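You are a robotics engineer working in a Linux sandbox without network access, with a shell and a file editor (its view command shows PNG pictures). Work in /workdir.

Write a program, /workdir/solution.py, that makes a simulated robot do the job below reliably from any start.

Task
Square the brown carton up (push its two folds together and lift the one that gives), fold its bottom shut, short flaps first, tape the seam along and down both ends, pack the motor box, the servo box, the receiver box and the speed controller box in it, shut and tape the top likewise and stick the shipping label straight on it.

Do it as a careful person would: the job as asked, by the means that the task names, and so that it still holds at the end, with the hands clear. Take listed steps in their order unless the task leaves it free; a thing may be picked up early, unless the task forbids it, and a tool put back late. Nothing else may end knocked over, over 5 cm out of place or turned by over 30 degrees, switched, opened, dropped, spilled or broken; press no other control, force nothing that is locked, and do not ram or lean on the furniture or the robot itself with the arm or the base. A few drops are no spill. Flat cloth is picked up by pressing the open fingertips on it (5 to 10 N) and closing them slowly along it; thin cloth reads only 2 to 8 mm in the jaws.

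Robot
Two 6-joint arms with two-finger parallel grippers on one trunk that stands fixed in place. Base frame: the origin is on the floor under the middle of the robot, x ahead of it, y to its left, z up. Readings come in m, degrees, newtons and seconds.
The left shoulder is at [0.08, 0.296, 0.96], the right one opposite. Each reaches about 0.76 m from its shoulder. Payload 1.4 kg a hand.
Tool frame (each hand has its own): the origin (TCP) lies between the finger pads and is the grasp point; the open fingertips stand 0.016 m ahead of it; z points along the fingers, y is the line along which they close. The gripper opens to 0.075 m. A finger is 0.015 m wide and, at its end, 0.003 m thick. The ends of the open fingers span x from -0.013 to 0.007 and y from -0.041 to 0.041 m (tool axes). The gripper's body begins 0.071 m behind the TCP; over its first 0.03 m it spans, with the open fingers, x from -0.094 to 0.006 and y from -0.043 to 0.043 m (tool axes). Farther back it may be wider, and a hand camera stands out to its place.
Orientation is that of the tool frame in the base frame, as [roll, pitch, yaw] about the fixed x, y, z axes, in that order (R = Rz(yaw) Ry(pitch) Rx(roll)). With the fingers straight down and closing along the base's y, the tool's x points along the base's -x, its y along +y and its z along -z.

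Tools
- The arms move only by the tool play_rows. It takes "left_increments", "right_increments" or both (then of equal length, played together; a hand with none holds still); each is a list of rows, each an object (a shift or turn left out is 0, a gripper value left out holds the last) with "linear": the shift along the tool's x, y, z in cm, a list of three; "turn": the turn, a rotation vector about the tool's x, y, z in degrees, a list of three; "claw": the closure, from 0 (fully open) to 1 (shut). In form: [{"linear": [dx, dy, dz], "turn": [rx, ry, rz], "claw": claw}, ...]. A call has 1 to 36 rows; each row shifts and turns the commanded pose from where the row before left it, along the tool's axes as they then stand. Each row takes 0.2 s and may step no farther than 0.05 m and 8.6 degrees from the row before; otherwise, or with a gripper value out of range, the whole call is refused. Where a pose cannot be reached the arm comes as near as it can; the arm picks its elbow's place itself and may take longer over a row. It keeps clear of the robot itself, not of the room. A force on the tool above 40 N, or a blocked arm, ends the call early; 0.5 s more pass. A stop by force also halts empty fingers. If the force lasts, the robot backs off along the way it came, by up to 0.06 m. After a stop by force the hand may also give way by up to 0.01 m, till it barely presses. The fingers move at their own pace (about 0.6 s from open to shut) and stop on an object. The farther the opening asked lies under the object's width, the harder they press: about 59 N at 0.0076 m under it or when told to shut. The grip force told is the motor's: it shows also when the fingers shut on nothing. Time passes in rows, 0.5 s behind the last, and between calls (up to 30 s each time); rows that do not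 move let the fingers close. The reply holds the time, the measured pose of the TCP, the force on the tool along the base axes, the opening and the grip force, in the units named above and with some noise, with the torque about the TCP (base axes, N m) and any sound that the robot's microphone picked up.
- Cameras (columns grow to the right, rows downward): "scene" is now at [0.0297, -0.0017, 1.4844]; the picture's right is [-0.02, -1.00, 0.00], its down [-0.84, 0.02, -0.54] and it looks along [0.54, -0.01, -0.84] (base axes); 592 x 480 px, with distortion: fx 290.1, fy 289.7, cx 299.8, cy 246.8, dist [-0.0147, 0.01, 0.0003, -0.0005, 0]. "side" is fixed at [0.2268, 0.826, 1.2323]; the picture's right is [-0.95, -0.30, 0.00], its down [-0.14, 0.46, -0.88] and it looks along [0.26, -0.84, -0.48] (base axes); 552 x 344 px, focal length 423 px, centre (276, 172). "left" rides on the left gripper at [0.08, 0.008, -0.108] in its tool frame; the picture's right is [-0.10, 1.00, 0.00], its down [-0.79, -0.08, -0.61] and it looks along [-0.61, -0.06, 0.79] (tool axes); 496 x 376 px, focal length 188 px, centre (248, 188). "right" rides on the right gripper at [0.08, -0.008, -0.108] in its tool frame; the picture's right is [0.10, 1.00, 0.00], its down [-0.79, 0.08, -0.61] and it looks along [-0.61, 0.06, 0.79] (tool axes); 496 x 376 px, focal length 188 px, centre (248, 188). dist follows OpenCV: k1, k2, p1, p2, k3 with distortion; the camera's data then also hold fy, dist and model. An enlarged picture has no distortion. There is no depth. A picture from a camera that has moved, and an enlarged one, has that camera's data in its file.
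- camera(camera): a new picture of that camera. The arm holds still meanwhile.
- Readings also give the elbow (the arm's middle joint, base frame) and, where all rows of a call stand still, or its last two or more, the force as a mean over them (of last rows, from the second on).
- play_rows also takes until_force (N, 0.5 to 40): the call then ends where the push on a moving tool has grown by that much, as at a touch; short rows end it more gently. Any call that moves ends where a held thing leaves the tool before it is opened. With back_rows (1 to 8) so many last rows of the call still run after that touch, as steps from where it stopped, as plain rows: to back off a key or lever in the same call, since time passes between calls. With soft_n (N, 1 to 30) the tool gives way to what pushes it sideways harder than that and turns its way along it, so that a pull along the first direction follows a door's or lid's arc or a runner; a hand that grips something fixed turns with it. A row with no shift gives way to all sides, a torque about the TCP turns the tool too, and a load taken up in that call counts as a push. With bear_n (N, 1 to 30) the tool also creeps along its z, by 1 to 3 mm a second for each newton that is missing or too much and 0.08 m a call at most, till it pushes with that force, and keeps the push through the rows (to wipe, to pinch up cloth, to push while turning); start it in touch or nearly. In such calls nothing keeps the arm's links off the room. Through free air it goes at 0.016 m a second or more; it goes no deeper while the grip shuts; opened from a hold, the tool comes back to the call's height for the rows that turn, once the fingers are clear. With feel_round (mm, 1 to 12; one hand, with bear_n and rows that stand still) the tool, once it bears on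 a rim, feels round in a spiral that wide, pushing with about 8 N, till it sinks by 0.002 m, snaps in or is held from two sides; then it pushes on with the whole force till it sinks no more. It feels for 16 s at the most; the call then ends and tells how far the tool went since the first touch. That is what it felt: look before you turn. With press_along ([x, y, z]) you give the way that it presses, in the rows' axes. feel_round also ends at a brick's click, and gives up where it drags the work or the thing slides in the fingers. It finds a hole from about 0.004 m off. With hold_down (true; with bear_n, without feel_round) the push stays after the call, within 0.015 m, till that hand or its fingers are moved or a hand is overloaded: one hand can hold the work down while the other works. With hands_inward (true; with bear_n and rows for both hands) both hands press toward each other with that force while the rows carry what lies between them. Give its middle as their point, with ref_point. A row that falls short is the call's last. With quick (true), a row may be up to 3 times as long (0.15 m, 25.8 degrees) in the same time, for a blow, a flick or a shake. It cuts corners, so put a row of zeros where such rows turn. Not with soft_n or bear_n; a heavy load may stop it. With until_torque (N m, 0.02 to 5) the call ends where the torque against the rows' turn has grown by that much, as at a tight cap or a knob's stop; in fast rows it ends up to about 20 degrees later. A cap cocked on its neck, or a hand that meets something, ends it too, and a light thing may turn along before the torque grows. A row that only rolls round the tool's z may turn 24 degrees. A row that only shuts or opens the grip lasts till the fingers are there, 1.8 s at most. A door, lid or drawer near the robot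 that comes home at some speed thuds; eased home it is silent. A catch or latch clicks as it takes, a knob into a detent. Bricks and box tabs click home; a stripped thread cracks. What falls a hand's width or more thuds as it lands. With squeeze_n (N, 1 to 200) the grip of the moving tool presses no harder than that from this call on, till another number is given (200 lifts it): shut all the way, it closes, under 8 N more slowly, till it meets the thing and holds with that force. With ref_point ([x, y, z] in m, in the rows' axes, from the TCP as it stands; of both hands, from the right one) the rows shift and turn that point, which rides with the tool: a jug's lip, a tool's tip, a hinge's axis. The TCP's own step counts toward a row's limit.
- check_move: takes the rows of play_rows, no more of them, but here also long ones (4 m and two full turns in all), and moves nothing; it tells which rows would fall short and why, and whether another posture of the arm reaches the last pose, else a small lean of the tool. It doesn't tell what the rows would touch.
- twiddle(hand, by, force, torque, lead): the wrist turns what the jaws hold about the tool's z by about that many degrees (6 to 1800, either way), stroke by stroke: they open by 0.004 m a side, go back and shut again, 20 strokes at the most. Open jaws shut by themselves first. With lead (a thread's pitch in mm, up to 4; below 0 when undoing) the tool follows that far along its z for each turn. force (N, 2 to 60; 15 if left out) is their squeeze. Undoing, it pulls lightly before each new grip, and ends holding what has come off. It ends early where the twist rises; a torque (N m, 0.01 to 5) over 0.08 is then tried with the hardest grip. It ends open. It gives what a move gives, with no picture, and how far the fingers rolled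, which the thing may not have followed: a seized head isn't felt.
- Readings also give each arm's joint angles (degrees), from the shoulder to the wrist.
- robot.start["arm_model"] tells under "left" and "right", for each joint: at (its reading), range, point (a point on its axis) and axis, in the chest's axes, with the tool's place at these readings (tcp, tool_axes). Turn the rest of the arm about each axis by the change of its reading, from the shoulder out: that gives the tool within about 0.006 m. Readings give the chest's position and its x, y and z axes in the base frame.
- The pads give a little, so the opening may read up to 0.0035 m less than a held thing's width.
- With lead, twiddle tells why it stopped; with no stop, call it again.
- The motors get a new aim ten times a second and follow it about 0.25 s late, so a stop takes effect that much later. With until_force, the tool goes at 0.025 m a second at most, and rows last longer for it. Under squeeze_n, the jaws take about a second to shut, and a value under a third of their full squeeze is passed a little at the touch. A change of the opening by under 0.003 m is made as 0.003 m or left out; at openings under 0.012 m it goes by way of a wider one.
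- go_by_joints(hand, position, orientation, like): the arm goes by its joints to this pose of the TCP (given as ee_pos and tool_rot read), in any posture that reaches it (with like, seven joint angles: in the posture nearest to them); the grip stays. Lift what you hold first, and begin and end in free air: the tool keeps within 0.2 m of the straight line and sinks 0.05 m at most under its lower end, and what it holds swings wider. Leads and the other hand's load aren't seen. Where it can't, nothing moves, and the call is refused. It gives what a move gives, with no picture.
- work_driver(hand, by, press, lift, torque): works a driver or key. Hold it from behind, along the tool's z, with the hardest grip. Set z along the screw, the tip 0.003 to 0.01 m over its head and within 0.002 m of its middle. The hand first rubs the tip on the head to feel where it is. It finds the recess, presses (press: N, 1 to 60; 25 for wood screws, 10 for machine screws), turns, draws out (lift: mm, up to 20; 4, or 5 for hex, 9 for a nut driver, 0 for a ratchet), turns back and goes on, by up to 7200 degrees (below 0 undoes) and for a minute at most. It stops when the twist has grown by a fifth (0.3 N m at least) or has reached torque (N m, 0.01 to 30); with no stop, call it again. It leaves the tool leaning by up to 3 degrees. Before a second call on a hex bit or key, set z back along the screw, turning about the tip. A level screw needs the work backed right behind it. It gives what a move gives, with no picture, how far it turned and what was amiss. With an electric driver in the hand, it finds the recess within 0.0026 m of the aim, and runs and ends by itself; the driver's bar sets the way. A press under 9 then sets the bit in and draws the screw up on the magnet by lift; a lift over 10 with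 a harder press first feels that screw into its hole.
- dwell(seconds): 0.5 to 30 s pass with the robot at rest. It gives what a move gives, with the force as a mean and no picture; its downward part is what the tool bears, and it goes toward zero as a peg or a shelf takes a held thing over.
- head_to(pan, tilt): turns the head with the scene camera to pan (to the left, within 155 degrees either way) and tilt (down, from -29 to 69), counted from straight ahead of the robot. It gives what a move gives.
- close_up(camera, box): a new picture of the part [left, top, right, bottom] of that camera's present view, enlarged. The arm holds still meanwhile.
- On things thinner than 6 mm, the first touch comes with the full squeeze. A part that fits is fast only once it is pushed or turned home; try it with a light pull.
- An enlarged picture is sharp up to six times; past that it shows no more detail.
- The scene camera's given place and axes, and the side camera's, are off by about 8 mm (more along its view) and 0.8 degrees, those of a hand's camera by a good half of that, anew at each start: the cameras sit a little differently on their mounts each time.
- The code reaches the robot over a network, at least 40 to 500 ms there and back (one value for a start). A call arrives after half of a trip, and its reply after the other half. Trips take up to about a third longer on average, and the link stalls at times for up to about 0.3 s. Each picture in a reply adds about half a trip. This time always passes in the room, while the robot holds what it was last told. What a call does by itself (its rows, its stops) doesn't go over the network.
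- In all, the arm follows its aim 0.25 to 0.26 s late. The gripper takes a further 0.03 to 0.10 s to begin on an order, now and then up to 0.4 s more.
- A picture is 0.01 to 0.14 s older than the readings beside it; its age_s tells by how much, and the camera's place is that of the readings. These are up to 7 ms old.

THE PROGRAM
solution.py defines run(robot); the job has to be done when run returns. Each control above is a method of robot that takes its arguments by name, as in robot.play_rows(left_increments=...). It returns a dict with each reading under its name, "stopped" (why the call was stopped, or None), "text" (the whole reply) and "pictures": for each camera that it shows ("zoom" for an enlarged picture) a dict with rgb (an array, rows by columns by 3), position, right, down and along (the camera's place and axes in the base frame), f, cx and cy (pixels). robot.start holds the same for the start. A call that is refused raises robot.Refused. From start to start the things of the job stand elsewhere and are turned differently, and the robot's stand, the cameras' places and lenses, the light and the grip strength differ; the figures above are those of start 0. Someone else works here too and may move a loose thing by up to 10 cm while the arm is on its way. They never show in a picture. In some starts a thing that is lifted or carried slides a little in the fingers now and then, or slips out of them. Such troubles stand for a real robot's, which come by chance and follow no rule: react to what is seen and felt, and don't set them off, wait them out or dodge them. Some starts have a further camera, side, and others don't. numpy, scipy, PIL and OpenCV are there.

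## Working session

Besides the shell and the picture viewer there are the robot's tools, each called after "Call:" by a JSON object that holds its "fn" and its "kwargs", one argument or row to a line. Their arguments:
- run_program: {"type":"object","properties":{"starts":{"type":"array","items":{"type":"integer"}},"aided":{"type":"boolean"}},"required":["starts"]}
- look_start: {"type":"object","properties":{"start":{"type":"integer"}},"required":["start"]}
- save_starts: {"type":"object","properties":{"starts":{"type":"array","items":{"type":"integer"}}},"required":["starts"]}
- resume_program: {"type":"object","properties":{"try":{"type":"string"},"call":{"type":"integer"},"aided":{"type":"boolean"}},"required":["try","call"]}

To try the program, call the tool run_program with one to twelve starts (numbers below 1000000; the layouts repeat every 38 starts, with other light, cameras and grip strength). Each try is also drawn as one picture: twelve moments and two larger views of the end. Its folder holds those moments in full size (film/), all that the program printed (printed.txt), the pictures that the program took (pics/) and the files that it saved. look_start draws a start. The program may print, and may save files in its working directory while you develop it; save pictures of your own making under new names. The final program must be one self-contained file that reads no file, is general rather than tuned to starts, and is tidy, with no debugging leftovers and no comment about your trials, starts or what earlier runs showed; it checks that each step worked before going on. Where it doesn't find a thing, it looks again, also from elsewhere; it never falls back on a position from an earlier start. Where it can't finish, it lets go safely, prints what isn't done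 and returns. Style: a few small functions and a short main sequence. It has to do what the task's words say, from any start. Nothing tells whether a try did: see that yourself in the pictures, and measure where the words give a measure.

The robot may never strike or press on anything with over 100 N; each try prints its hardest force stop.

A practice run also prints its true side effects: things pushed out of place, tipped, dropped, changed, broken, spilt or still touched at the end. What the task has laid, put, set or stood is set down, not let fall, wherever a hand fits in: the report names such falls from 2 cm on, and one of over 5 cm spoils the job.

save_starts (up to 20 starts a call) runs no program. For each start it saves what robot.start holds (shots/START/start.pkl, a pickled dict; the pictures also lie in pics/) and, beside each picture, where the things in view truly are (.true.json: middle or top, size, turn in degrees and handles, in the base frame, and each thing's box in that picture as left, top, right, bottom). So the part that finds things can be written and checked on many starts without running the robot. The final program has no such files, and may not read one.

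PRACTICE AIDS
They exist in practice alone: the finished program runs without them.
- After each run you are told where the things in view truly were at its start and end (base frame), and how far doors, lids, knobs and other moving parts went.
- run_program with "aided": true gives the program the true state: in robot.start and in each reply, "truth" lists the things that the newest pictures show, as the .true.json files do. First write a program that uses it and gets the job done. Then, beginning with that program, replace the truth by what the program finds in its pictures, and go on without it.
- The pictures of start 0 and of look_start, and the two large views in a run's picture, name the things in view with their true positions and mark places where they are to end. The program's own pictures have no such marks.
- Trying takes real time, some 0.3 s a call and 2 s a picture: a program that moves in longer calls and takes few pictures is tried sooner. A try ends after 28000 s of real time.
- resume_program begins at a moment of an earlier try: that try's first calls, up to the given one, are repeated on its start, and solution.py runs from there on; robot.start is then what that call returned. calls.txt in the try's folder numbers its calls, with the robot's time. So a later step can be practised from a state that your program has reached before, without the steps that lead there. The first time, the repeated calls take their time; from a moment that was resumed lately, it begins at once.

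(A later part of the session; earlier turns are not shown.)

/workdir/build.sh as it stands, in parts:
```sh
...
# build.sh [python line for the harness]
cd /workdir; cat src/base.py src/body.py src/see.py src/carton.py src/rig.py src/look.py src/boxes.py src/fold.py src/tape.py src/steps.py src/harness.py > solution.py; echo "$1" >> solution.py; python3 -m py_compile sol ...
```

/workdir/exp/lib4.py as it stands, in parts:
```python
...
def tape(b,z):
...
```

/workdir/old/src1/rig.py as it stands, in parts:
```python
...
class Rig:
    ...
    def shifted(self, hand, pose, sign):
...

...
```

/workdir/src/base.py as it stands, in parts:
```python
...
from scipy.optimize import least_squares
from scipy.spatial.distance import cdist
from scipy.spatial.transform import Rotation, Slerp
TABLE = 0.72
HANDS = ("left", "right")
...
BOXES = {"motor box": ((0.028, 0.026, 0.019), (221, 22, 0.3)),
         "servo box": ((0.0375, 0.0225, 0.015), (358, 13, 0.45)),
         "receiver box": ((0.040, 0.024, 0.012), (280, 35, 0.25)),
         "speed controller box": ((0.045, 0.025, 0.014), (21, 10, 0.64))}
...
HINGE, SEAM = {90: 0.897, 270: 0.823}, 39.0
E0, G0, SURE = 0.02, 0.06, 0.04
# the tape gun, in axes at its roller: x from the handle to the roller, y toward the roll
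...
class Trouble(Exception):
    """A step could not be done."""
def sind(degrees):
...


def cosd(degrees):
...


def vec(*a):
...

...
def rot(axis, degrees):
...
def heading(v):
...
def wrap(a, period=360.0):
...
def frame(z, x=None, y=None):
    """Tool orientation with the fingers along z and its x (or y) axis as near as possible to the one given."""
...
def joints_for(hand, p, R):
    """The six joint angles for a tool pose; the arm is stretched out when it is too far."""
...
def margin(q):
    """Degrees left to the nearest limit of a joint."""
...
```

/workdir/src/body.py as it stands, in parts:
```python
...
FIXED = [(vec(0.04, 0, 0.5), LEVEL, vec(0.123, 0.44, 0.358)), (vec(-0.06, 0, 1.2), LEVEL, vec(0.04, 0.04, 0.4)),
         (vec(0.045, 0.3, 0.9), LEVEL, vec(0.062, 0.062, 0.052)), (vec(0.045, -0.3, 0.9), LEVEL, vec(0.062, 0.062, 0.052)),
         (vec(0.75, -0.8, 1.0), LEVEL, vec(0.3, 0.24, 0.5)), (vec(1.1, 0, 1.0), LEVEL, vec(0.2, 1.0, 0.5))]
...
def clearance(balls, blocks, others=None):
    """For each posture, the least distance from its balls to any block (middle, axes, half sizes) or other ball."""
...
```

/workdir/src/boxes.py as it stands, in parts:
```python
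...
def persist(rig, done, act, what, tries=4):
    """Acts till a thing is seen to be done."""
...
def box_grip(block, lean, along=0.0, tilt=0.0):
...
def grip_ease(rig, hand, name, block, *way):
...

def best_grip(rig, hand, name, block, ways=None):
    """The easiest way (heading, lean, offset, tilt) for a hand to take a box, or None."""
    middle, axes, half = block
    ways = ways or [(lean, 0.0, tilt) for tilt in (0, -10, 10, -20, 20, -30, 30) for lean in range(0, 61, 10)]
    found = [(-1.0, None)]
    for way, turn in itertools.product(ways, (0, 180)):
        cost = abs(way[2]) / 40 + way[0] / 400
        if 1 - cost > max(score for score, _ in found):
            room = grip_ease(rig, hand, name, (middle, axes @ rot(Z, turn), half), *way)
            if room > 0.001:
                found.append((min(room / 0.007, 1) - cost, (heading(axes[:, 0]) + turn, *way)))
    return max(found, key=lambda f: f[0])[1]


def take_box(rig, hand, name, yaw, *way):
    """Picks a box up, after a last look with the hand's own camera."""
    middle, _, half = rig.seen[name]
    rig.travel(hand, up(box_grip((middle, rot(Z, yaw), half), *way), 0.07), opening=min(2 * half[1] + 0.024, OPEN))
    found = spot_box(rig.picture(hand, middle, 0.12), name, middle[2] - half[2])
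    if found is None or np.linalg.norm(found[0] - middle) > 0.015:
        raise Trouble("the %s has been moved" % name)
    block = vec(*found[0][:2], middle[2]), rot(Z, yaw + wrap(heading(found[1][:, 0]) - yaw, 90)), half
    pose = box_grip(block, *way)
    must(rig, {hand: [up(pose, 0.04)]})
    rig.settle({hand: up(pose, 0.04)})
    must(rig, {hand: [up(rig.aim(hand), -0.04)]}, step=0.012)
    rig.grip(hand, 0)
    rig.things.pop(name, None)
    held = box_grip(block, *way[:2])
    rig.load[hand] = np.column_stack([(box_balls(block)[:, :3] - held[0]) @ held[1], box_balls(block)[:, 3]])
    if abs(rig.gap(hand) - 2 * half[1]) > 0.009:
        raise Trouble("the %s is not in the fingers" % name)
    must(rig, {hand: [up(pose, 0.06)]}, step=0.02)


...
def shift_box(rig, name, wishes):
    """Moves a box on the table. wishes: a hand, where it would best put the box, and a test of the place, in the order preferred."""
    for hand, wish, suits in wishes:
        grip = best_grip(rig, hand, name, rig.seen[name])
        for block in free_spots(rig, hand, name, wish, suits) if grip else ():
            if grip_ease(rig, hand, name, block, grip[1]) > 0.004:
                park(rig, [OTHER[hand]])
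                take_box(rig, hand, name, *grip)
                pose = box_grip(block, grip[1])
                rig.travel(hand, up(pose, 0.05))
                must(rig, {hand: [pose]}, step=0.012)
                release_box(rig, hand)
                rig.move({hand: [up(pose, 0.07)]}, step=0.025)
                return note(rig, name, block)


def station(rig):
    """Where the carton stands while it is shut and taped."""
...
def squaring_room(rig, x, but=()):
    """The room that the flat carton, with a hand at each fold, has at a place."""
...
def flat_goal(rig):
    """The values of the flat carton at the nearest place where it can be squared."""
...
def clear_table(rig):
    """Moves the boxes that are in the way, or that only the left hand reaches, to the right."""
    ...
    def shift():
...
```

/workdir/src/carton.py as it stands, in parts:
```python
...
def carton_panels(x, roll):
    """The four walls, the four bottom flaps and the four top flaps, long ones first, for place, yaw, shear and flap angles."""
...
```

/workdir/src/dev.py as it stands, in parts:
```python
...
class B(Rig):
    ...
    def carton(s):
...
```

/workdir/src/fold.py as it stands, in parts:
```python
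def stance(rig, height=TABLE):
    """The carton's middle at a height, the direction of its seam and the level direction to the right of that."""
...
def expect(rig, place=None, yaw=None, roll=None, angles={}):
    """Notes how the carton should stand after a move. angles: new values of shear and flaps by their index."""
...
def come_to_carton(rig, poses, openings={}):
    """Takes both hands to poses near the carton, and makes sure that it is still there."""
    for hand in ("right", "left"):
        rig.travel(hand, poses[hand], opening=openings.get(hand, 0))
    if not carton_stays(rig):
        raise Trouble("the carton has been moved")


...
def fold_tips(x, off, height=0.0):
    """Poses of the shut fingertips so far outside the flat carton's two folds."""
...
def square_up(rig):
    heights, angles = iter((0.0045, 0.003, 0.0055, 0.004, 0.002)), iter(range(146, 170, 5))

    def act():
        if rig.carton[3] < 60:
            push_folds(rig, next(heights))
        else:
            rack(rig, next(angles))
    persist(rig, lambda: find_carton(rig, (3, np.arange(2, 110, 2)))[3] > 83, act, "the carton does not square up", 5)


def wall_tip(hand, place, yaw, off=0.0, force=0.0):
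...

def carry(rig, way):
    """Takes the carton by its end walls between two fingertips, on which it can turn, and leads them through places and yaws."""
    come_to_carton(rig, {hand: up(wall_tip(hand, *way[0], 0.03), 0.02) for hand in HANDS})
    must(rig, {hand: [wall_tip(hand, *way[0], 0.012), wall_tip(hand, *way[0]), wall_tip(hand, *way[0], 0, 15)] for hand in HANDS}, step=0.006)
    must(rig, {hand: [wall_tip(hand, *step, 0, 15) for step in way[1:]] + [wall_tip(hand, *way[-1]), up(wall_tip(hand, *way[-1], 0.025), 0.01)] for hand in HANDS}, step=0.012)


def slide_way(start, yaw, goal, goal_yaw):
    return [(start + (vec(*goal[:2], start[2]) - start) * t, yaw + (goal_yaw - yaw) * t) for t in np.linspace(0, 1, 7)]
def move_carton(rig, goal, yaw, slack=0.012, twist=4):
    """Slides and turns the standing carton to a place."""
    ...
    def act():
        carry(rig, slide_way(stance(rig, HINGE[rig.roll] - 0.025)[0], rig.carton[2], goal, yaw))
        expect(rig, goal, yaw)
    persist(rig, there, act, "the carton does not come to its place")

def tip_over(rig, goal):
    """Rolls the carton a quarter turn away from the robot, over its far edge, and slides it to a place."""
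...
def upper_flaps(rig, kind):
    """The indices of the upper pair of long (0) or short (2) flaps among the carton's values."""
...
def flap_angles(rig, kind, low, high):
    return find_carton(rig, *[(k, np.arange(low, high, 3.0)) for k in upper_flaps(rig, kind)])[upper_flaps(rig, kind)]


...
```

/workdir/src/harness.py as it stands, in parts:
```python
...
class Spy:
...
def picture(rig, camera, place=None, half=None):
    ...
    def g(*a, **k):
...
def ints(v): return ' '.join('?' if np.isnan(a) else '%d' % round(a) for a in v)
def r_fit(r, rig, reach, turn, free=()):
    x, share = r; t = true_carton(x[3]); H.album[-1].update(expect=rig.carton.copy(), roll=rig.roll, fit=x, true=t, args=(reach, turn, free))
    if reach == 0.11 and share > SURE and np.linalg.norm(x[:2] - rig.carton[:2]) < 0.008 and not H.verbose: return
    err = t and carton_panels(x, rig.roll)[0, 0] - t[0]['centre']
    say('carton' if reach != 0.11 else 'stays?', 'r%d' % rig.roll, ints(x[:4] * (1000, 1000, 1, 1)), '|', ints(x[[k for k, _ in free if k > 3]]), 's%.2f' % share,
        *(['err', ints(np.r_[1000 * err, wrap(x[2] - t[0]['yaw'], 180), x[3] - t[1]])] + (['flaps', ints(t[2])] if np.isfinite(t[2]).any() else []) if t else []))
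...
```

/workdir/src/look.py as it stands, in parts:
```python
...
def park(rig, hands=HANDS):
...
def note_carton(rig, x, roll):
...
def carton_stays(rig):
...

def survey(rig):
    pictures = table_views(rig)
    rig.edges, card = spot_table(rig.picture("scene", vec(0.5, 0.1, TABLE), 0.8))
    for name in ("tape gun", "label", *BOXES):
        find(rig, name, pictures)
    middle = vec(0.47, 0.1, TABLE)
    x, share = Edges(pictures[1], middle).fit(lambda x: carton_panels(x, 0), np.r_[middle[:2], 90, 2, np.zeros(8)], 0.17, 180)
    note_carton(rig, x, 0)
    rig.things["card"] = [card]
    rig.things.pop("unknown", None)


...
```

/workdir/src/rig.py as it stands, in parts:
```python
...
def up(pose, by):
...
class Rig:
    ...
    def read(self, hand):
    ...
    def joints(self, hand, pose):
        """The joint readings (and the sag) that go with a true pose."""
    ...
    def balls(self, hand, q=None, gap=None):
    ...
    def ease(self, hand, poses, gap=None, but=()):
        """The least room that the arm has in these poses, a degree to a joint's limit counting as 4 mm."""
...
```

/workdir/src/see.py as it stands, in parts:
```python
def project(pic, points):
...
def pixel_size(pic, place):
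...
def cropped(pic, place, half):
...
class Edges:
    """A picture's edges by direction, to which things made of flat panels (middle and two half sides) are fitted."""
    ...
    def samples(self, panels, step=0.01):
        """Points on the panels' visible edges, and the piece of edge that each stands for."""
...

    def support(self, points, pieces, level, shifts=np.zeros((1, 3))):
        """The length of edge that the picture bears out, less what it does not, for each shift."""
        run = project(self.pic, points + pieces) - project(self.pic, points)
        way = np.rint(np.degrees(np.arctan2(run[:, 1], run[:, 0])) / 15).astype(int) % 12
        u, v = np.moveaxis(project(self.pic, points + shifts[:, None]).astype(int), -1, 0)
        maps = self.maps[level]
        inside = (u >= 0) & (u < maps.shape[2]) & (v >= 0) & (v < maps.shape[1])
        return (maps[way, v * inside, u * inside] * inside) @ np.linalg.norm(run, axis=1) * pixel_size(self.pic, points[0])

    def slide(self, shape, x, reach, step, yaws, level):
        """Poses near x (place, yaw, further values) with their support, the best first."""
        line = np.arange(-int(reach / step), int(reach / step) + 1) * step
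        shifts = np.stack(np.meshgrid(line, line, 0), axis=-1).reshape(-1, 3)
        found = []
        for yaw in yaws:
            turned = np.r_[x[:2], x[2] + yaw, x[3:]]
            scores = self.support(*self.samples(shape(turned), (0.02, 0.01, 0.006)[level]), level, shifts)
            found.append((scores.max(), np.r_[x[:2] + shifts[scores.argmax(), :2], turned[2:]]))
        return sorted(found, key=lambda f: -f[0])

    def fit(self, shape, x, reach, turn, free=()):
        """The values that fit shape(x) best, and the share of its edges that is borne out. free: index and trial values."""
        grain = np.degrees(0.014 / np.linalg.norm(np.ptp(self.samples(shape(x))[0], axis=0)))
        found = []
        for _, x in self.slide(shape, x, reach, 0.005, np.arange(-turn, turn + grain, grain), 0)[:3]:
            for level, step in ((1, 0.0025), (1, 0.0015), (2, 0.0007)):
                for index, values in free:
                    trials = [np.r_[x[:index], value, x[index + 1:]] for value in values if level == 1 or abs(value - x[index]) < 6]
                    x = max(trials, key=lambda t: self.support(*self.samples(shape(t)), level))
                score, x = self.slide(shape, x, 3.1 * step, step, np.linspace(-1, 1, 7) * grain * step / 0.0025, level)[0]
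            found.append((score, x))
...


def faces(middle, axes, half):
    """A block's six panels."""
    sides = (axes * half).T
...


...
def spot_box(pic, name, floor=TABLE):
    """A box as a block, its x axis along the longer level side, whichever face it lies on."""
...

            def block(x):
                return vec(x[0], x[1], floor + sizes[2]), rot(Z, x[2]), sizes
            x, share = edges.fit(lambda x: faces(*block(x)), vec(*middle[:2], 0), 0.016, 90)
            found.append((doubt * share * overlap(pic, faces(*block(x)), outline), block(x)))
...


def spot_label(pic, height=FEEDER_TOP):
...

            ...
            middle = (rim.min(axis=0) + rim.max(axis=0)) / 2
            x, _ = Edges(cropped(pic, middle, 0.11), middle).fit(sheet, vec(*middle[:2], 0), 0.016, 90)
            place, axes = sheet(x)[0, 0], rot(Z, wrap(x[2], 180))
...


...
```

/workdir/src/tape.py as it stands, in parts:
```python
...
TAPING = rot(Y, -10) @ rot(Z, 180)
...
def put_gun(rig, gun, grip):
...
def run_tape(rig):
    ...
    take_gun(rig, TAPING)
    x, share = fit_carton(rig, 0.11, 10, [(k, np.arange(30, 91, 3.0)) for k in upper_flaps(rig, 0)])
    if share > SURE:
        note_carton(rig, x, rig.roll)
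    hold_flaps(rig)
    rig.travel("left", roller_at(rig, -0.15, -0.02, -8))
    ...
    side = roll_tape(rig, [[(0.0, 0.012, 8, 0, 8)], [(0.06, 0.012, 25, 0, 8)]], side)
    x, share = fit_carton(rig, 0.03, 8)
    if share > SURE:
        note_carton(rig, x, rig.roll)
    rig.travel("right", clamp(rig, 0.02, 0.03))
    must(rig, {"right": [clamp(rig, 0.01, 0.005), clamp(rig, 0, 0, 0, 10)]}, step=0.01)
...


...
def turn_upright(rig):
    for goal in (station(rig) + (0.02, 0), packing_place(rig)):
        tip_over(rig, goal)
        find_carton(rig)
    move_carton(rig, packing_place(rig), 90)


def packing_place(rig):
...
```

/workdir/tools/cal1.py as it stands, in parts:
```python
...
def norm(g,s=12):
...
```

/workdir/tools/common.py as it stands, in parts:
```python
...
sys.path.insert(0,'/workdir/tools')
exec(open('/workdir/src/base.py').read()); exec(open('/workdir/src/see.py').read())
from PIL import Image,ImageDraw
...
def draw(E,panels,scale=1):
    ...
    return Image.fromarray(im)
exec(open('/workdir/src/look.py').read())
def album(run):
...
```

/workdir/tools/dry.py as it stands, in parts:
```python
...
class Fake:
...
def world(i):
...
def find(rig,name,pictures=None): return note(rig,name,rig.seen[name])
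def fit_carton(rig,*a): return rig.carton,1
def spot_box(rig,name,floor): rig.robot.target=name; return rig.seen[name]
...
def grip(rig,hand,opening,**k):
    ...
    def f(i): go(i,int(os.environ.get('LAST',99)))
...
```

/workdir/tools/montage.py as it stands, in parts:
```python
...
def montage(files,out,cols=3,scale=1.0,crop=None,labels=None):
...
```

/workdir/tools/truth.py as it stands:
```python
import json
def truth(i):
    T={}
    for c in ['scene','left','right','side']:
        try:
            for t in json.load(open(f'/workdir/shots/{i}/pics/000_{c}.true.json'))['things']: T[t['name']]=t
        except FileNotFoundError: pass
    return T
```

Call:
{"fn": "resume_program", "kwargs": {
  "try": "runs/078_start22",
  "call": 159,
  "aided": true
}}

```text
start 22: the program ran to its end; ended at 404 s after 26 calls; force stops 0; side effects: none; picture: runs/080_start22/film.png
truly, at the start (base frame, m): motor box middle [0.41, -0.378, 0.739], turned 68.0 degrees; brown carton inside top [0.457, 0.159, 0.798], turned -98.0 degrees; servo box middle [0.549, -0.306, 0.735], turned 40.0 degrees; receiver box middle [0.392, -0.283, 0.732], turned -147.0 degrees; speed controller box middle [0.395, -0.175, 0.734], turned -170.0 degrees; shipping label middle [0.639, 0.317, 0.795], turned -92.0 degrees; brown carton right bottom flap middle [0.392, -0.014, 0.724], turned to -0.0 degrees (shut 90.0, open 0.0); brown carton back bottom flap middle [0.392, 0.017, 0.731], turned to 0.0 degrees (shut 90.0, open 0.0); brown carton right wall middle [0.476, -0.025, 0.724], turned to 2.0 degrees (shut 90.0, open 0.0); brown carton back wall middle [0.48, 0.005, 0.731], turned to 178.0 degrees (shut 90.0, open 0.0); brown carton right top flap middle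 [0.561, -0.037, 0.724], turned to -0.0 degrees (shut 90.0, open 0.0); brown carton back top flap middle [0.568, -0.007, 0.731], turned to 0.0 degrees (shut 90.0, open 0.0); brown carton front bottom flap middle [0.413, 0.165, 0.722], turned to 0.0 degrees (shut 90.0, open 0.0); brown carton left bottom flap middle [0.421, 0.195, 0.728], turned to 0.0 degrees (shut 90.0, open 0.0); red tape gun middle [0.571, 0.482, 0.749], turned 8.0 degrees; brown carton left wall middle [0.505, 0.183, 0.728], turned to 2.0 degrees (shut 90.0, open 0.0)
truly, at the end (base frame, m): brown carton middle [0.409, 0.14, 0.722], turned -90.0 degrees; motor box middle [0.41, -0.378, 0.739], turned 68.0 degrees; brown carton inside top [0.364, 0.14, 0.798], turned -90.0 degrees; servo box middle [0.549, -0.306, 0.735], turned 40.0 degrees; receiver box middle [0.392, -0.283, 0.732], turned -147.0 degrees; speed controller box middle [0.331, -0.414, 0.734], turned 98.0 degrees; shipping label middle [0.639, 0.317, 0.795], turned -92.0 degrees; brown carton left bottom flap middle [0.324, 0.251, 0.799], turned to 0.0 degrees (shut 90.0, open 0.0)
truly, parts that move: brown carton right bottom flap turns from 90 (shut) to 0 (open) degrees: -0 at the start, -0 to -0 on the way, 0 at the end; brown carton back bottom flap turns from 90 (shut) to 0 (open) degrees: 0 at the start, 0 to 0 on the way, 0 at the end; brown carton right wall turns from 90 (shut) to 0 (open) degrees: 2 at the start, 2 to 135 on the way, 92.6 at the end; brown carton back wall turns from 90 (shut) to 0 (open) degrees: 178 at the start, 45 to 178 on the way, 87.4 at the end; brown carton right top flap turns from 90 (shut) to 0 (open) degrees: -0 at the start, -0 to -0 on the way, 0 at the end; brown carton back top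 flap turns from 90 (shut) to 0 (open) degrees: 0 at the start, 0 to 0 on the way, 0 at the end; brown carton front bottom flap turns from 90 (shut) to 0 (open) degrees: 0 at the start, 0 to 0.1 on the way, 0.1 at the end; brown carton left bottom flap turns from 90 (shut) to 0 (open) degrees: 0 at the start, 0 to 0 on the way, 0 at the end
   #160 carton r0 411 82 89 2 |  s0.12 err -4 0 0 0 ?
   #160 [0.4108 0.0815]
   #164 0 l 416 272 11 F -2 -2 1 r 407 -120 11 F -3 1 2
   #165 1 l 415 272 0 F -1 -1 1 r 406 -119 0 F 0 -2 5
   #166 0 l 416 272 -1 F 1 -1 1 r 405 -117 6 F 3 -1 -2
   #167 1 l 416 272 0 F 1 0 3 r 407 -90 6 F -3 0 3
   #168 2 l 416 272 -1 F -4 0 6 r 408 -86 8 F 1 -5 1
   #169 3 l 416 273 -1 F 1 3 6 r 408 -83 25 F 5 -10 -4
   #170 4 l 416 273 -2 F -3 4 8 r 406 -81 43 F 3 -10 -2
   #171 5 l 416 273 -2 F 3 4 8 r 407 -79 59 F 0 -10 -1
   #172 6 l 416 274 -1 F -5 3 7 r 408 -72 88 F 3 -12 0
   #173 7 l 416 274 -1 F 2 1 5 r 409 -45 118 F 0 -4 -1
   #174 8 l 416 274 0 F -3 0 2 r 409 -14 139 F 0 -3 -2
   #175 9 l 416 274 -1 F -3 0 3 r 411 22 150 F -4 -4 1
   #176 10 l 416 274 -1 F -2 0 2 r 411 64 154 F -7 -5 3
   #177 11 l 416 274 -1 F -2 -1 4 r 412 92 151 F -5 -4 3
   #185 carton r0 407 151 90 88 |  s0.10 err -2 13 0 0 ? flaps ? ? ? 0 ? ? ? ?
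== 4 square_up done: call 185, clock 403, cpu 2
```

```bash
cd /workdir && python3 - <<'E'
s=open('src/see.py').read()
a=s.index('    def fit(self'); b=s.index('def faces')
s=s[:a]+'''    def fit(self, shape, starts, reach, turn, free=()):
        """The values that fit shape(x) best, their support and its share of the edges. free: index and trial values."""
        grain = np.degrees(0.014 / np.linalg.norm(np.ptp(self.samples(shape(starts[0]))[0], axis=0)))
        found = []
        for _, x in [best for x in starts for best in self.slide(shape, x, reach, 0.005, np.arange(-turn, turn + grain, grain), 0)[:3 - (len(starts) > 1)]]:
            for level, step in ((1, 0.0025), (1, 0.0015), (2, 0.0007)):
                for index, values in free:
                    trials = [np.r_[x[:index], value, x[index + 1:]] for value in values if step > 0.002 or abs(value - x[index]) < 13]
                    x = max((self.slide(shape, trial, 3.1 * step, step, [0], level)[0] for trial in trials), key=lambda f: f[0])[1]
                score, x = self.slide(shape, x, 3.1 * step, step, np.linspace(-1, 1, 7) * grain * step / 0.0025, level)[0]
            found.append((score, x))
        score, x = max(found, key=lambda f: f[0])
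        return x, score, score / np.linalg.norm(self.samples(shape(x))[1], axis=1).sum()


'''+s[b:]
s=s.replace("x, share = edges.fit(lambda x: faces(*block(x)), vec(*middle[:2], 0), 0.016, 90)","x, _, share = edges.fit(lambda x: faces(*block(x)), [vec(*middle[:2], 0)], 0.016, 90)")
s=s.replace("x, _ = Edges(cropped(pic, middle, 0.11), middle).fit(sheet, vec(*middle[:2], 0), 0.016, 90)","x = Edges(cropped(pic, middle, 0.11), middle).fit(sheet, [vec(*middle[:2], 0)], 0.016, 90)[0]")
open('src/see.py','w').write(s)
s=open('src/look.py').read()
a=s.index('def fit_carton'); b=s.index('def survey')
s=s[:a]+'''def fit_carton(rig, reach, turn, free=(), rolls=None):
    """The carton's values and roll as the head camera shows it now, near those expected, and how well they are borne out."""
    place = vec(*rig.carton[:2], TABLE + 0.05)
    edges = Edges(rig.picture("scene", place, 0.26 + reach / 2), place)
    starts = [rig.carton.copy() for _ in range(4 if free else 1)]
    for (index, values), k in itertools.product(free, (1, 2, 3)):
        starts[k][index] = values[(len(values) - 1) * (k - 1) * 2 // 5]
    fits = [(*edges.fit(lambda x: carton_panels(x, roll), starts, reach, turn, free), roll) for roll in rolls or [rig.roll]]
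    x, _, share, roll = max(fits, key=lambda f: f[1])
    return x, roll, share


def find_carton(rig, free=(), rolls=None):
    """Looks at the carton with the arms out of the way. free: index and trial values of its shear or flaps."""
    park(rig)
    for reach, turn, enough in ((0.04, 15, 0.075), (0.15, 50, 0.04)):
        x, roll, share = fit_carton(rig, reach, turn, free, rolls)
        if share > enough:
            note_carton(rig, x, roll)
            return x
    raise Trouble("the carton does not stand as it should")


def follow_carton(rig, reach, free=()):
    """Looks at the carton past the arms, and tells how far it has shifted."""
    before = rig.carton
    x, roll, share = fit_carton(rig, reach, 10, free)
    if share > 0.05:
        note_carton(rig, x, roll)
    return np.linalg.norm(rig.carton[:2] - before[:2])


'''+s[b:]
s=s.replace("x, share = Edges(pictures[1], middle).fit(lambda x: carton_panels(x, 0), np.r_[middle[:2], 90, 2, np.zeros(8)], 0.17, 180)\n    note_carton(rig, x, 0)","note_carton(rig, Edges(pictures[1], middle).fit(lambda x: carton_panels(x, 0), [np.r_[middle[:2], 90, 2, np.zeros(8)]], 0.17, 180)[0], 0)")
open('src/look.py','w').write(s)
s=open('src/fold.py').read()
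s=s.replace('''    if not carton_stays(rig):
        raise Trouble("the carton has been moved")''','''    before = rig.carton
    if follow_carton(rig, 0.11) > 0.012:
        raise Trouble("the carton has been moved")
    note_carton(rig, before, rig.roll)''')
s=s.replace("find_carton(rig, (3, np.arange(2, 110, 2)))","find_carton(rig, [(3, np.arange(2, 110, 2))])")
s=s.replace("find_carton(rig, *[(k, np.arange(low, high, 3.0)) for k in upper_flaps(rig, kind)])","find_carton(rig, [(k, np.arange(low, high, 3.0)) for k in upper_flaps(rig, kind)])")
s=s.replace('''    carry(rig, way)
    expect(rig, goal, 90, rig.roll + 90)


def stand_up(rig):
    tip_over(rig, station(rig))
    find_carton(rig)
''','''    carry(rig, way, goal, rig.roll + 90)


def roll_to(rig, roll, goal):
    def there():
        find_carton(rig, rolls=[roll - 90, roll])
        return rig.roll == roll
    persist(rig, there, lambda: tip_over(rig, goal), "the carton does not tip over", 3)


def stand_up(rig):
    roll_to(rig, 90, station(rig))
    move_carton(rig, station(rig), 90, 0.025, 10)
''')
s=s.replace('''def carry(rig, way):
    """Takes the carton by its end walls between two fingertips, on which it can turn, and leads them through places and yaws."""
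''','''def carry(rig, way, goal, roll):
    """Takes the carton by its end walls between two fingertips, on which it can turn, and leads them through places and yaws."""
''').replace('''wall_tip(hand, *way[0], 0, 15)] for hand in HANDS}, step=0.006)
''','''wall_tip(hand, *way[0], 0, 15)] for hand in HANDS}, step=0.006)
    expect(rig, goal, way[-1][1], roll)
''').replace('''        carry(rig, slide_way(stance(rig, HINGE[rig.roll] - 0.025)[0], rig.carton[2], goal, yaw))
        expect(rig, goal, yaw)
''','''        carry(rig, slide_way(stance(rig, HINGE[rig.roll] - 0.025)[0], rig.carton[2], goal, yaw), goal, rig.roll)
''')
open('src/fold.py','w').write(s)
s=open('src/tape.py').read()
s=s.replace('''    x, share = fit_carton(rig, 0.11, 10, [(k, np.arange(30, 91, 3.0)) for k in upper_flaps(rig, 0)])
    if share > SURE:
        note_carton(rig, x, rig.roll)
''','''    if follow_carton(rig, 0.11) > 0.012:
        put_gun(rig, rig.rest, TAPING)
        raise Trouble("the carton has been moved")
''').replace('''    x, share = fit_carton(rig, 0.03, 8)
    if share > SURE:
        note_carton(rig, x, rig.roll)
''','''    follow_carton(rig, 0.03)
''').replace('''    for goal in (station(rig) + (0.02, 0), packing_place(rig)):
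        tip_over(rig, goal)
        find_carton(rig)
''','''    roll_to(rig, 180, station(rig) + (0.03, 0))
    roll_to(rig, 270, packing_place(rig))
''')
open('src/tape.py','w').write(s)
s=open('src/base.py').read()
s=s.replace("E0, G0, SURE = 0.02, 0.06, 0.04","E0, G0 = 0.02, 0.06")
open('src/base.py','w').write(s)
s=open('src/harness.py').read()
s=s.replace("def r_fit(r, rig, reach, turn, free=()):\n    x, share = r;","def r_fit(r, rig, reach, turn, free=(), rolls=None):\n    x, roll, share = r;").replace("args=(reach, turn, free)","args=(reach, turn, free, rolls)").replace("share > SURE","share > 0.05").replace("carton_panels(x, rig.roll)[0, 0]","carton_panels(x, roll)[0, 0]").replace("'r%d' % rig.roll","'r%d' % roll")
open('src/harness.py','w').write(s)
s=open('tools/dry.py').read()
s=s.replace("def fit_carton(rig,*a): return rig.carton,1","def fit_carton(rig,*a): return rig.carton,rig.roll,1")
open('tools/dry.py','w').write(s)
E
cat > tools/refit.py <<'E'
exec(open('/workdir/tools/common.py').read())
import time
def ints(v): return ' '.join('?' if np.isnan(a) else '%d' % round(a) for a in v)
class R: pass
ims=[]
for arg in sys.argv[1:]:
    run,*calls=arg.split(':'); A,_=album(run)
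    for a in A:
        if 'fit' in a and (not calls or str(a['call']) in calls):
            rig=R(); rig.carton,rig.roll=a['expect'],a['roll']; rig.picture=lambda *k: a['pic']; t0=time.time()
            x,roll,share=fit_carton(rig,*a['args']); t=a['true']
            print(run,a['call'],a['tag'],roll,ints(x*np.r_[1000,1000,np.ones(10)]),'s%.2f'%share,*(['err',ints(np.r_[1000*(carton_panels(x,roll)[0,0]-t[0]['centre']),wrap(x[2]-t[0]['yaw'],180)])] if t else []),'%.1fs'%(time.time()-t0))
            ims.append(draw(Edges(a['pic'],vec(*x[:2],0.77)),carton_panels(x,roll)))
if ims: montage(ims[:9],'v/b.png',3,0.7)
E
python3 tools/refit.py 080_start22; V=1 LAST=2 python3 tools/dry.py 1 32
```

```text
080_start22 160 square_up 0 411 82 89 2 0 0 0 0 0 0 0 0 s0.12 err -4 0 0 0 0.6s
080_start22 163 square_up 0 410 82 89 2 0 0 0 0 0 0 0 0 s0.12 err -4 0 0 0 0.7s
080_start22 185 square_up 0 407 151 90 88 0 0 0 0 0 0 0 0 s0.10 err -2 13 0 0 2.5s
1 calls 22 cpu 1 mot[ 39 -19]>[ 38 -34] ser[ 60 -18]>[ 38 -43] rec! rec! rec! rec! rec! rec! rec! FAIL clear_table Trouble('there is no room for the carton') ['go', 'clear_table', 'persist']
32 calls 0 cpu 1 spe! spe! spe! spe! spe! spe! spe! spe! spe! FAIL clear_table Trouble('there is no room for the carton') ['go', 'clear_table', 'persist']
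```

```bash
cd /workdir && python3 - <<'E'
exec(open('/workdir/tools/common.py').read())
A,_=album('080_start22'); a=A[-1]; E=Edges(a['pic'],vec(0.4,0.15,0.77))
xs=[a['fit'],np.r_[0.407,0.1434,90,92.6,np.zeros(8)]]
for x in xs: print([round(1000*E.support(*E.samples(carton_panels(x,0),0.006),l)[0],1) for l in (0,1,2)],E.slide(lambda x:carton_panels(x,0),x,0.006,0.001,[0],2)[0])
montage([Image.fromarray(cv2.resize(a['pic']['rgb'],None,fx=2,fy=2))]+[draw(E,carton_panels(x,0),2) for x in xs],'v/b.png',3,0.8,crop=(300,150,900,850))
E
```

```text
[482.7, 417.2, 387.1] (0.3870715548202106, array([ 0.4066,  0.1508, 89.8284, 88.    ,  0.    ,  0.    ,  0.    ,  0.    ,  0.    ,  0.    ,  0.    ,  0.    ]))
[435.3, 345.7, 263.0] (0.26296352592730066, array([ 0.407 ,  0.1434, 90.    , 92.6   ,  0.    ,  0.    ,  0.    ,  0.    ,  0.    ,  0.    ,  0.    ,  0.    ]))
```

View /workdir/v/b.png

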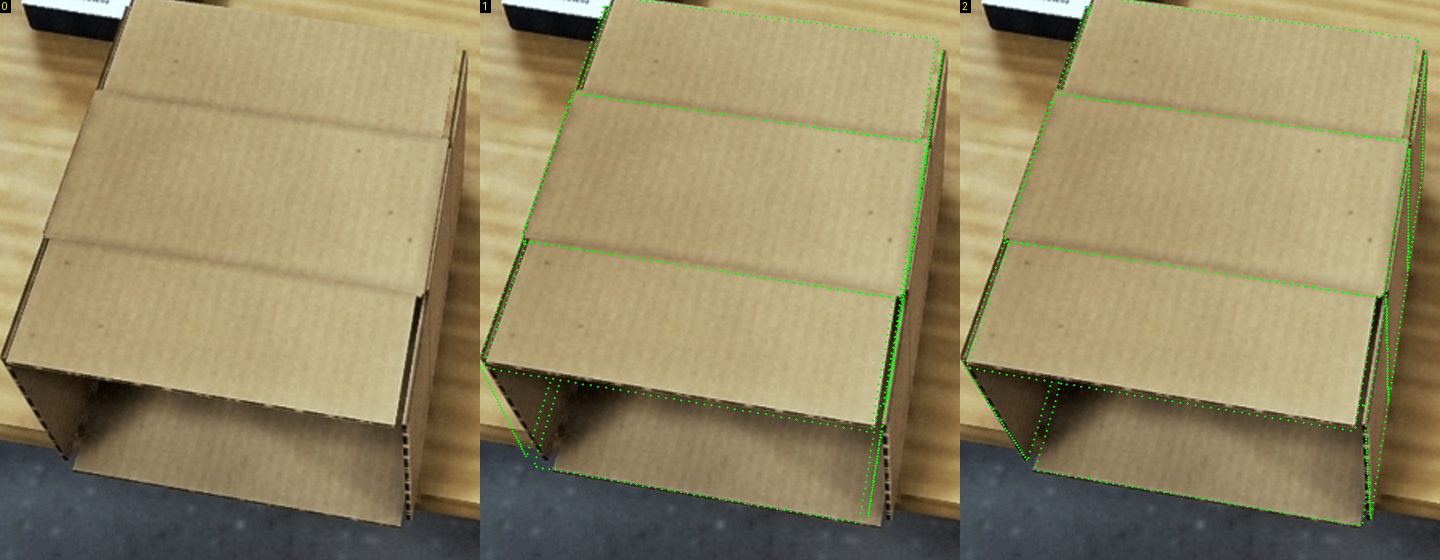

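```bash
cd /workdir && python3 - <<'E'
s=open('src/see.py').read()
a=s.index('    def support(self'); b=s.index('    def slide(self')
s=s[:a]+'''    def strokes(self, points, pieces, level):
        """The direction class and the length in the picture of each piece, shared among pieces that cover each other."""
        uv, size = project(self.pic, points), pixel_size(self.pic, points.mean(axis=0))
        run = (project(self.pic, points + pieces) - uv) @ (1, 1j) + 1e-6
        pairs = cKDTree(uv).query_pairs(np.abs(run).max(), output_type="ndarray")
        i, j = np.vstack([pairs, pairs[:, ::-1]]).T
        apart = (uv[i] - uv[j]) @ (1, 1j) * np.abs(run[j]) / run[j]
        cover = np.exp(-(apart.imag * size / (0.005, 0.0035, 0.003)[level]) ** 2) * np.maximum(1 - np.abs(apart.real / run[j]), 0) * np.cos(np.angle(run[i] / run[j])) ** 16
        return np.rint(np.angle(run, deg=True) / 15).astype(int) % 12, np.abs(run) * size / (1 + np.bincount(i, cover, len(run)))

    def support(self, points, pieces, level, shifts):
        """The length of edge that the picture bears out, less what it does not, for each shift."""
        way, lengths = self.strokes(points, pieces, level)
        u, v = np.moveaxis(project(self.pic, points + shifts[:, None]).astype(int), -1, 0)
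        maps = self.maps[level]
        inside = (u >= 0) & (u < maps.shape[2]) & (v >= 0) & (v < maps.shape[1])
        return (maps[way, v * inside, u * inside] * inside) @ lengths

'''+s[b:]
s=s.replace("score / np.linalg.norm(self.samples(shape(x))[1], axis=1).sum()","score / self.strokes(*self.samples(shape(x)), 2)[1].sum()")
open('src/see.py','w').write(s)
s=open('src/base.py').read()
s=s.replace("from scipy.spatial.distance","from scipy.spatial import cKDTree\nfrom scipy.spatial.distance")
open('src/base.py','w').write(s)
E
python3 tools/refit.py 080_start22; python3 - <<'E'
exec(open('/workdir/tools/common.py').read())
import time
def ints(v): return ' '.join('?' if np.isnan(a) else '%d' % round(a) for a in v)
class R: pass
for run,specs in (('078_start0',[(200,[401,72,91,85],0,[(3,np.arange(2,110,2))]),(208,[404,28,90,85],90,[(3,np.arange(75,105,1.))]),(221,[404,28,95,87],90,[(k,np.arange(-75,110,3.)) for k in (6,7)])]),('078_start22',[(174,[412,152,90,85],0,[(3,np.arange(2,110,2))])])):
  A,_=album(run)
  for call,x,roll,free in specs:
    a=[a for a in A if a['call']==call][0]; rig=R(); rig.carton=np.r_[x[0]/1000,x[1]/1000,x[2:],np.zeros(8)]; rig.roll=roll; rig.picture=lambda *k:a['pic']; t0=time.time()
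    x,roll,share=fit_carton(rig,0.04,15,free); t=a['truth']['brown carton']
    print(call,ints(x*np.r_[1000,1000,np.ones(10)]),share.round(2),ints(np.r_[1000*(carton_panels(x,roll)[0,0]-t['centre']),wrap(x[2]-t['yaw'],180)]),round(time.time()-t0,1))
# boxes
for run in ('078_start0','078_start22','078_start15'):
  A,_=album(run); out=[]
  for a in A:
    if a['tag']=='clear_table' and (a['camera']!='scene' or a['call']<132):
      for n in BOXES:
        t=a['truth'].get(n)
        if t and np.abs(project(a['pic'],vec(*t['centre']))[0]/a['pic']['rgb'].shape[1::-1]-0.5).max()<0.15:
            f=spot_box(a['pic'],n); out.append(a['camera'][0]+n[:3]+' '+('None' if f is None else ints(np.r_[1000*(f[0]-t['centre']),wrap(heading(f[1][:,0])-t['yaw'],180)])))
  print(run,out)
E
```

```text
080_start22 160 square_up 0 413 82 89 2 0 0 0 0 0 0 0 0 s0.14 err -1 0 0 0 0.6s
080_start22 163 square_up 0 413 82 89 2 0 0 0 0 0 0 0 0 s0.14 err -2 0 0 0 0.6s
080_start22 185 square_up 0 407 143 90 94 0 0 0 0 0 0 0 0 s0.10 err -2 -2 0 0 2.6s
200 403 69 91 86 0 0 0 0 0 0 0 0 0.15 0 -2 0 -1 2.6
208 405 30 94 85 0 0 0 0 0 0 0 0 0.13 -2 -1 1 -1 3.1
221 405 30 99 87 0 0 90 75 0 0 0 0 0.15 -1 0 1 -1 4.2
174 413 134 89 4 0 0 0 0 0 0 0 0 0.06 -2 39 0 0 2.0
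078_start0 ['smot -3 -2 0 0', 'sser -4 -1 0 0', 'srec -5 -2 0 -1', 'sspe -4 -1 0 0', 'smot -3 -2 0 0', 'sser -4 -1 0 0', 'srec -5 -2 0 -1', 'sspe -4 -1 0 0', 'rmot -5 -2 0 -90', 'rmot -5 4 0 -90', 'rser 1 0 0 1', 'rspe None', 'rser 1 0 0 1']
078_start22 ['smot -1 2 0 0', 'sser -5 4 0 0', 'srec -3 2 0 1', 'sspe -1 1 0 0', 'smot -1 2 0 0', 'rspe -1 0 0 -1', 'rspe -1 0 0 0']
078_start15 ['smot -4 3 0 -1', 'sser -1 4 0 1', 'srec -2 2 0 1', 'sspe -3 1 0 -1', 'smot -4 3 0 -1', 'sser -1 4 0 1', 'srec -2 2 0 1', 'rrec -5 -3 0 2', 'rspe -4 -6 0 -1', 'rrec -5 -3 0 0', 'rmot -3 5 0 -90', 'rspe 2 1 0 -1', 'rspe 2 2 0 -1']
```

```bash
cd /workdir && cat > /tmp/d.py <<'E'
import sys; sys.argv=['x']; __name__='m'
exec(open('/workdir/tools/dry.py').read())
for i,n in ((1,'receiver box'),(32,'speed controller box')):
    rig=world(i); b=rig.seen[n]; print(i,{k:(v[0],round(heading(v[1][:,0]))) for k,v in rig.seen.items()},rig.edges,rig.things['card'][0][0],rig.carton[:3])
    for h in HANDS:
        L=[]
        for lean,tilt,turn,along in itertools.product(range(0,71,10),range(-40,41,10),(0,180),(0,-0.02)):
            blk=(b[0],b[1]@rot(Z,turn),b[2]); P=box_grip(blk,lean,along,tilt)
            L.append((round(1000*grip_ease(rig,h,n,blk,lean,along,tilt)),round(margin(joints_for(h,*P))),round(margin(joints_for(h,*up(P,0.07)))),lean,tilt,turn,along))
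        print(h,sorted(L)[-4:])
E
python3 /tmp/d.py
```

```text
1 {'motor box': (array([ 0.394, -0.186,  0.739]), 21), 'servo box': (array([ 0.595, -0.183,  0.735]), 65), 'receiver box': (array([ 0.707, -0.149,  0.732]), 125), 'speed controller box': (array([ 0.504, -0.313,  0.734]), 29), 'label': (array([0.672, 0.355, 0.795]), -20), 'tape gun': (array([0.711, 0.578, 0.749]), 22)} (0.3440000000000002, -0.48399999999999976, 0.732) [0.867 0.029 0.84 ] [  0.519   0.03  120.   ]
left [(-33, -8, -8, 70, 30, 180, -0.02), (-33, -8, -8, 70, 30, 180, 0), (-33, -8, -8, 70, 40, 180, 0), (-33, -8, 6, 70, 40, 180, -0.02)]
right [(-7, 23, 21, 30, 30, 180, 0), (-7, 28, 26, 30, 30, 180, -0.02), (-7, 28, 27, 40, 30, 180, 0), (-7, 31, 30, 40, 30, 180, -0.02)]
32 {'motor box': (array([ 0.408, -0.312,  0.739]), 15), 'servo box': (array([ 0.665, -0.29 ,  0.735]), -96), 'receiver box': (array([ 0.534, -0.333,  0.732]), -133), 'speed controller box': (array([0.722, 0.002, 0.734]), 6), 'label': (array([0.66 , 0.33 , 0.795]), 0), 'tape gun': (array([0.707, 0.459, 0.749]), 10)} (0.3480000000000002, -0.5199999999999998, 0.6880000000000013) [0.858 0.02  0.84 ] [ 0.525  0.06  90.   ]
left [(-10, 31, 35, 50, -40, 0, -0.02), (-4, 2, 8, 50, -30, 0, 0), (-4, 23, 26, 50, -30, 0, -0.02), (0, 8, 9, 50, -20, 0, -0.02)]
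right [(-14, -6, 8, 50, 40, 0, 0), (-10, 23, 28, 50, 40, 0, -0.02), (-4, 19, 21, 50, 30, 0, -0.02), (0, 10, 11, 50, 20, 0, -0.02)]
```

```bash
cd /workdir && python3 - <<'E'
s=open('src/boxes.py').read()
a=s.index('def best_grip'); b=s.index('def take_box')
s=s[:a]+'''def best_grip(rig, hand, name, block, ways=None):
    """The easiest way (heading, lean, offset, tilt) for a hand to take a box, or None. A box taken askew turns in the jaws."""
    middle, axes, half = block
    skews = [0] if ways else [0, -14, 14, -28, 28]
    ways = ways or [(lean, along, tilt) for tilt in (0, -10, 10, -20, 20) for along in (0, 0.02 - half[0]) for lean in (0, 10, 20, 30, 40, 45, 50)]
    best, found = -9, None
    for way, skew, turn in itertools.product(ways, skews, (0, 180)):
        cost = way[0] / 400 - 10 * way[1] + abs(way[2]) / 40 + abs(skew) / 50
        if 1 - cost > best:
            room = grip_ease(rig, hand, name, (middle, axes @ rot(Z, turn + skew), half), *way)
            if room > 0.001 and min(room / 0.007, 1) - cost > best:
                best, found = min(room / 0.007, 1) - cost, (heading(axes[:, 0]) + turn + skew, *way)
    return found


'''+s[b:]
s=s.replace("middle, _, half = rig.seen[name]\n    rig.travel","middle, axes, half = rig.seen[name]\n    rig.travel").replace("rot(Z, yaw + wrap(heading(found[1][:, 0]) - yaw, 90))","rot(Z, yaw + wrap(heading(found[1][:, 0]) - heading(axes[:, 0]), 90))")
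s=s.replace("if grip_ease(rig, hand, name, block, grip[1]) > 0.004:","if grip_ease(rig, hand, name, block, *grip[1:3]) > 0.001:").replace("pose = box_grip(block, grip[1])","pose = box_grip(block, *grip[1:3])")
open('src/boxes.py','w').write(s)
E
V=1 LAST=4 python3 tools/dry.py 1 32 9 16 2 7
cat > /tmp/lab.py <<'E'
import sys; sys.argv=['x']; __name__='m'
exec(open('/workdir/tools/dry.py').read())
def lgrip(label,az,pit,side,fl):
    p,A=label
    return p+A@vec(-0.054,side,0),A@frame(rot(Z,az)@vec(cosd(pit),0,-sind(pit)),y=fl*Z)
import collections
C=collections.defaultdict(dict); D=collections.defaultdict(dict)
opts=list(itertools.product(range(-90,41,10),(5,10,15,20),(0.02,),(1,-1)))
for i in range(38):
    rig=world(i)
    for n in BOXES: del rig.things[n]
    note_carton(rig,np.r_[station(rig),39,90,[90]*8],270)
    for o in opts:
        P=lgrip(rig.seen['label'],*o); back=(P[0]-0.035*rig.seen['label'][1][:,0],P[1])
        C[o][i]=min(rig.ease('left',[P,back,up(P,0.04)],0.03,['right','feeder']),rig.ease('left',[P,back],0.03,['right'])+0.008)
    if i in (5,15,32):
      for yaw in (39,60,90):
        note_carton(rig,np.r_[station(rig),yaw,90,[90]*8],270); top,s,n=stance(rig,0.825)
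        for o in opts:
          for turn in (0,-180):
            P=lgrip((top-0.03*s*(1 if turn==0 else -1)-0.025*n+0.012*Z,rot(Z,yaw+turn)),*o); back=(P[0]-0.04*P[1][:,2],P[1])
            D[o][(i,yaw,turn)]=rig.ease('left',[P,back,up(P,0.04)],0.012,['right'])
for o in opts:
    v=np.array(list(C[o].values()))*1000; d=[(k[1],k[2]) for k in D[o] if k[0]==5 and all(D[o][(i,)+k[1:]]>0.003 for i in (5,15,32))]
    if (v>3).sum()>12: print(o,(v>3).sum(),np.where(v<=3)[0] if (v>3).sum()>28 else '',d)
E
python3 /tmp/lab.py
```

```text
32 calls 17 cpu 2
1 calls 39 cpu 3 mot[ 39 -19]>[ 38 -34] ser[ 60 -18]>[ 39 -42]
9 calls 39 cpu 3 ser[ 36 -22]>[ 31 -38] rec[ 51 -20]>[ 42 -38]
16 calls 42 cpu 4 ser[ 37 -13]>[ 37 -34] rec[ 48 -24]>[ 46 -31] spe[60  8]>[ 50 -24] FAIL lay_straight LinAlgError('SVD did not converge') ['scipy.spatial.transform._rotation.Rotation.from_matrix', 'svd', '_raise_linalgerror_svd_nonconvergence'] lay_strai:jointr 1(come_to_carton/travel)
2 calls 29 cpu 3 mot[ 44 -27]>[ 36 -34] ser[ 30 -26]>[ 33 -42] FAIL lay_straight LinAlgError('SVD did not converge') ['scipy.spatial.transform._rotation.Rotation.from_matrix', 'svd', '_raise_linalgerror_svd_nonconvergence']
7 calls 27 cpu 2 rec[ 32 -22]>[ 34 -33] lay_strai:jointl -5(come_to_carton/travel)<string>:71: RuntimeWarning: invalid value encountered in divide
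numpy/linalg/_linalg.py:2431: RuntimeWarning: invalid value encountered in det
  r = _umath_linalg.det(a, signature=signature)
<string>:71: RuntimeWarning: invalid value encountered in divide
numpy/linalg/_linalg.py:2431: RuntimeWarning: invalid value encountered in det
  r = _umath_linalg.det(a, signature=signature)
```

```bash
cd /workdir && cat > /tmp/d.py <<'E'
import sys; sys.argv=['x']; __name__='m'
exec(open('/workdir/tools/dry.py').read())
def why(rig,h,P,gap):
    q=rig.joints(h,P); B=rig.balls(h,q,gap); d={k:round(1000*clearance(B,v)[0]) for k,v in dict(rig.things,fixed=FIXED).items()}
    return round(margin(q)),{k:v for k,v in d.items() if v<12}
LOG=[]
for i in (2,16,7):
    rig=world(i); g=flat_goal(rig); print(i,rig.carton[:3],g[:2],squaring_room(rig,g,BOXES),rig.seen['label'][0],rig.edges[0]); clear_table(rig); print([why(rig,h,P,0) for h,P in fold_tips(g,0.02).items()])
def lgrip(label,az,pit,side,fl):
    p,A=label
    return p+A@vec(-0.054,side,0),A@frame(rot(Z,az)@vec(cosd(pit),0,-sind(pit)),y=fl*Z)
for i in (15,2,32):
  rig=world(i); print(i,rig.seen['label'][0],heading(rig.seen['label'][1][:,0]))
  for o in ((-40,10,0.012,-1),(-70,10,0.02,-1),(-40,30,0.012,-1),(0,10,0,-1),(-40,10,0.012,1)): print(o,why(rig,'left',lgrip(rig.seen['label'],*o),0.03),joints_for('left',*lgrip(rig.seen['label'],*o)).round())
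E
python3 /tmp/d.py
```

```text
2 [ 0.46  -0.019 97.   ] [ 0.355 -0.02 ] 0.0065000000000001446 [0.514 0.271 0.795] 0.2480000000000001
[(48, {'table': -1, 'feeder': 7}), (44, {'table': -2, 'carton': 7, 'motor box': 0})]
16 [ 0.425  0.21  90.   ] [0.365 0.08 ] 0.02339580927665766 [0.56  0.48  0.795] 0.27200000000000013
[(50, {'table': -1, 'carton': -6}), (44, {'table': -2, 'motor box': 0})]
7 [ 0.522 -0.089 87.   ] [0.355 0.02 ] 0.013077085577002785 [0.52  0.274 0.795] 0.2480000000000001
[(48, {'table': -1}), (43, {'table': -2, 'speed controller box': 9})]
15 [0.555 0.377 0.795] -1.0
(-40, 10, 0.012, -1) (16, {'feeder': -17, 'tape gun': -14}) [-34.  60. 109. -45.  18.  58.]
(-70, 10, 0.02, -1) (-30, {'feeder': 3, 'tape gun': -36}) [-32.  99.  14. 118.  16. -53.]
(-40, 30, 0.012, -1) (33, {'feeder': -12}) [-31.  49. 103.  -0.  35.  33.]
(0, 10, 0, -1) (-9, {'feeder': -17}) [-24.  61. 137. -97.  65.  85.]
(-40, 10, 0.012, 1) (2, {'feeder': -13}) [ -30.   56.  132.  -69.   22. -116.]
2 [0.514 0.271 0.795] 0.0
(-40, 10, 0.012, -1) (8, {'feeder': -17, 'tape gun': 11}) [-22.  58. 133. -80.  30.  72.]
(-70, 10, 0.02, -1) (8, {'feeder': -15, 'tape gun': -14}) [-23.  64.  85.  45.  10. -14.]
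(-40, 30, 0.012, -1) (40, {'feeder': -12}) [-19.  39. 131. -32.  42.  50.]
(0, 10, 0, -1) (-28, {'feeder': -17}) [  -4.   65.  151. -116.   86.   89.]
(-40, 10, 0.012, 1) (-16, {'feeder': -13}) [ -12.   61.  149. -104.   39. -103.]
32 [0.66  0.33  0.795] 0.0
(-40, 10, 0.012, -1) (28, {'feeder': -17, 'tape gun': -14}) [-22.  69.  89. -47.  30.  72.]
(-70, 10, 0.02, -1) (-8, {'tape gun': -7}) [-22.  96.  14.  83.  10. -14.]
(-40, 30, 0.012, -1) (39, {'feeder': -12}) [-20.  60.  83.  -4.  41.  49.]
(0, 10, 0, -1) (9, {'feeder': -17}) [-11.  63. 117. -79.  79.  88.]
(-40, 10, 0.012, 1) (13, {'feeder': -13}) [ -16.   62.  112.  -67.   35. -105.]
```

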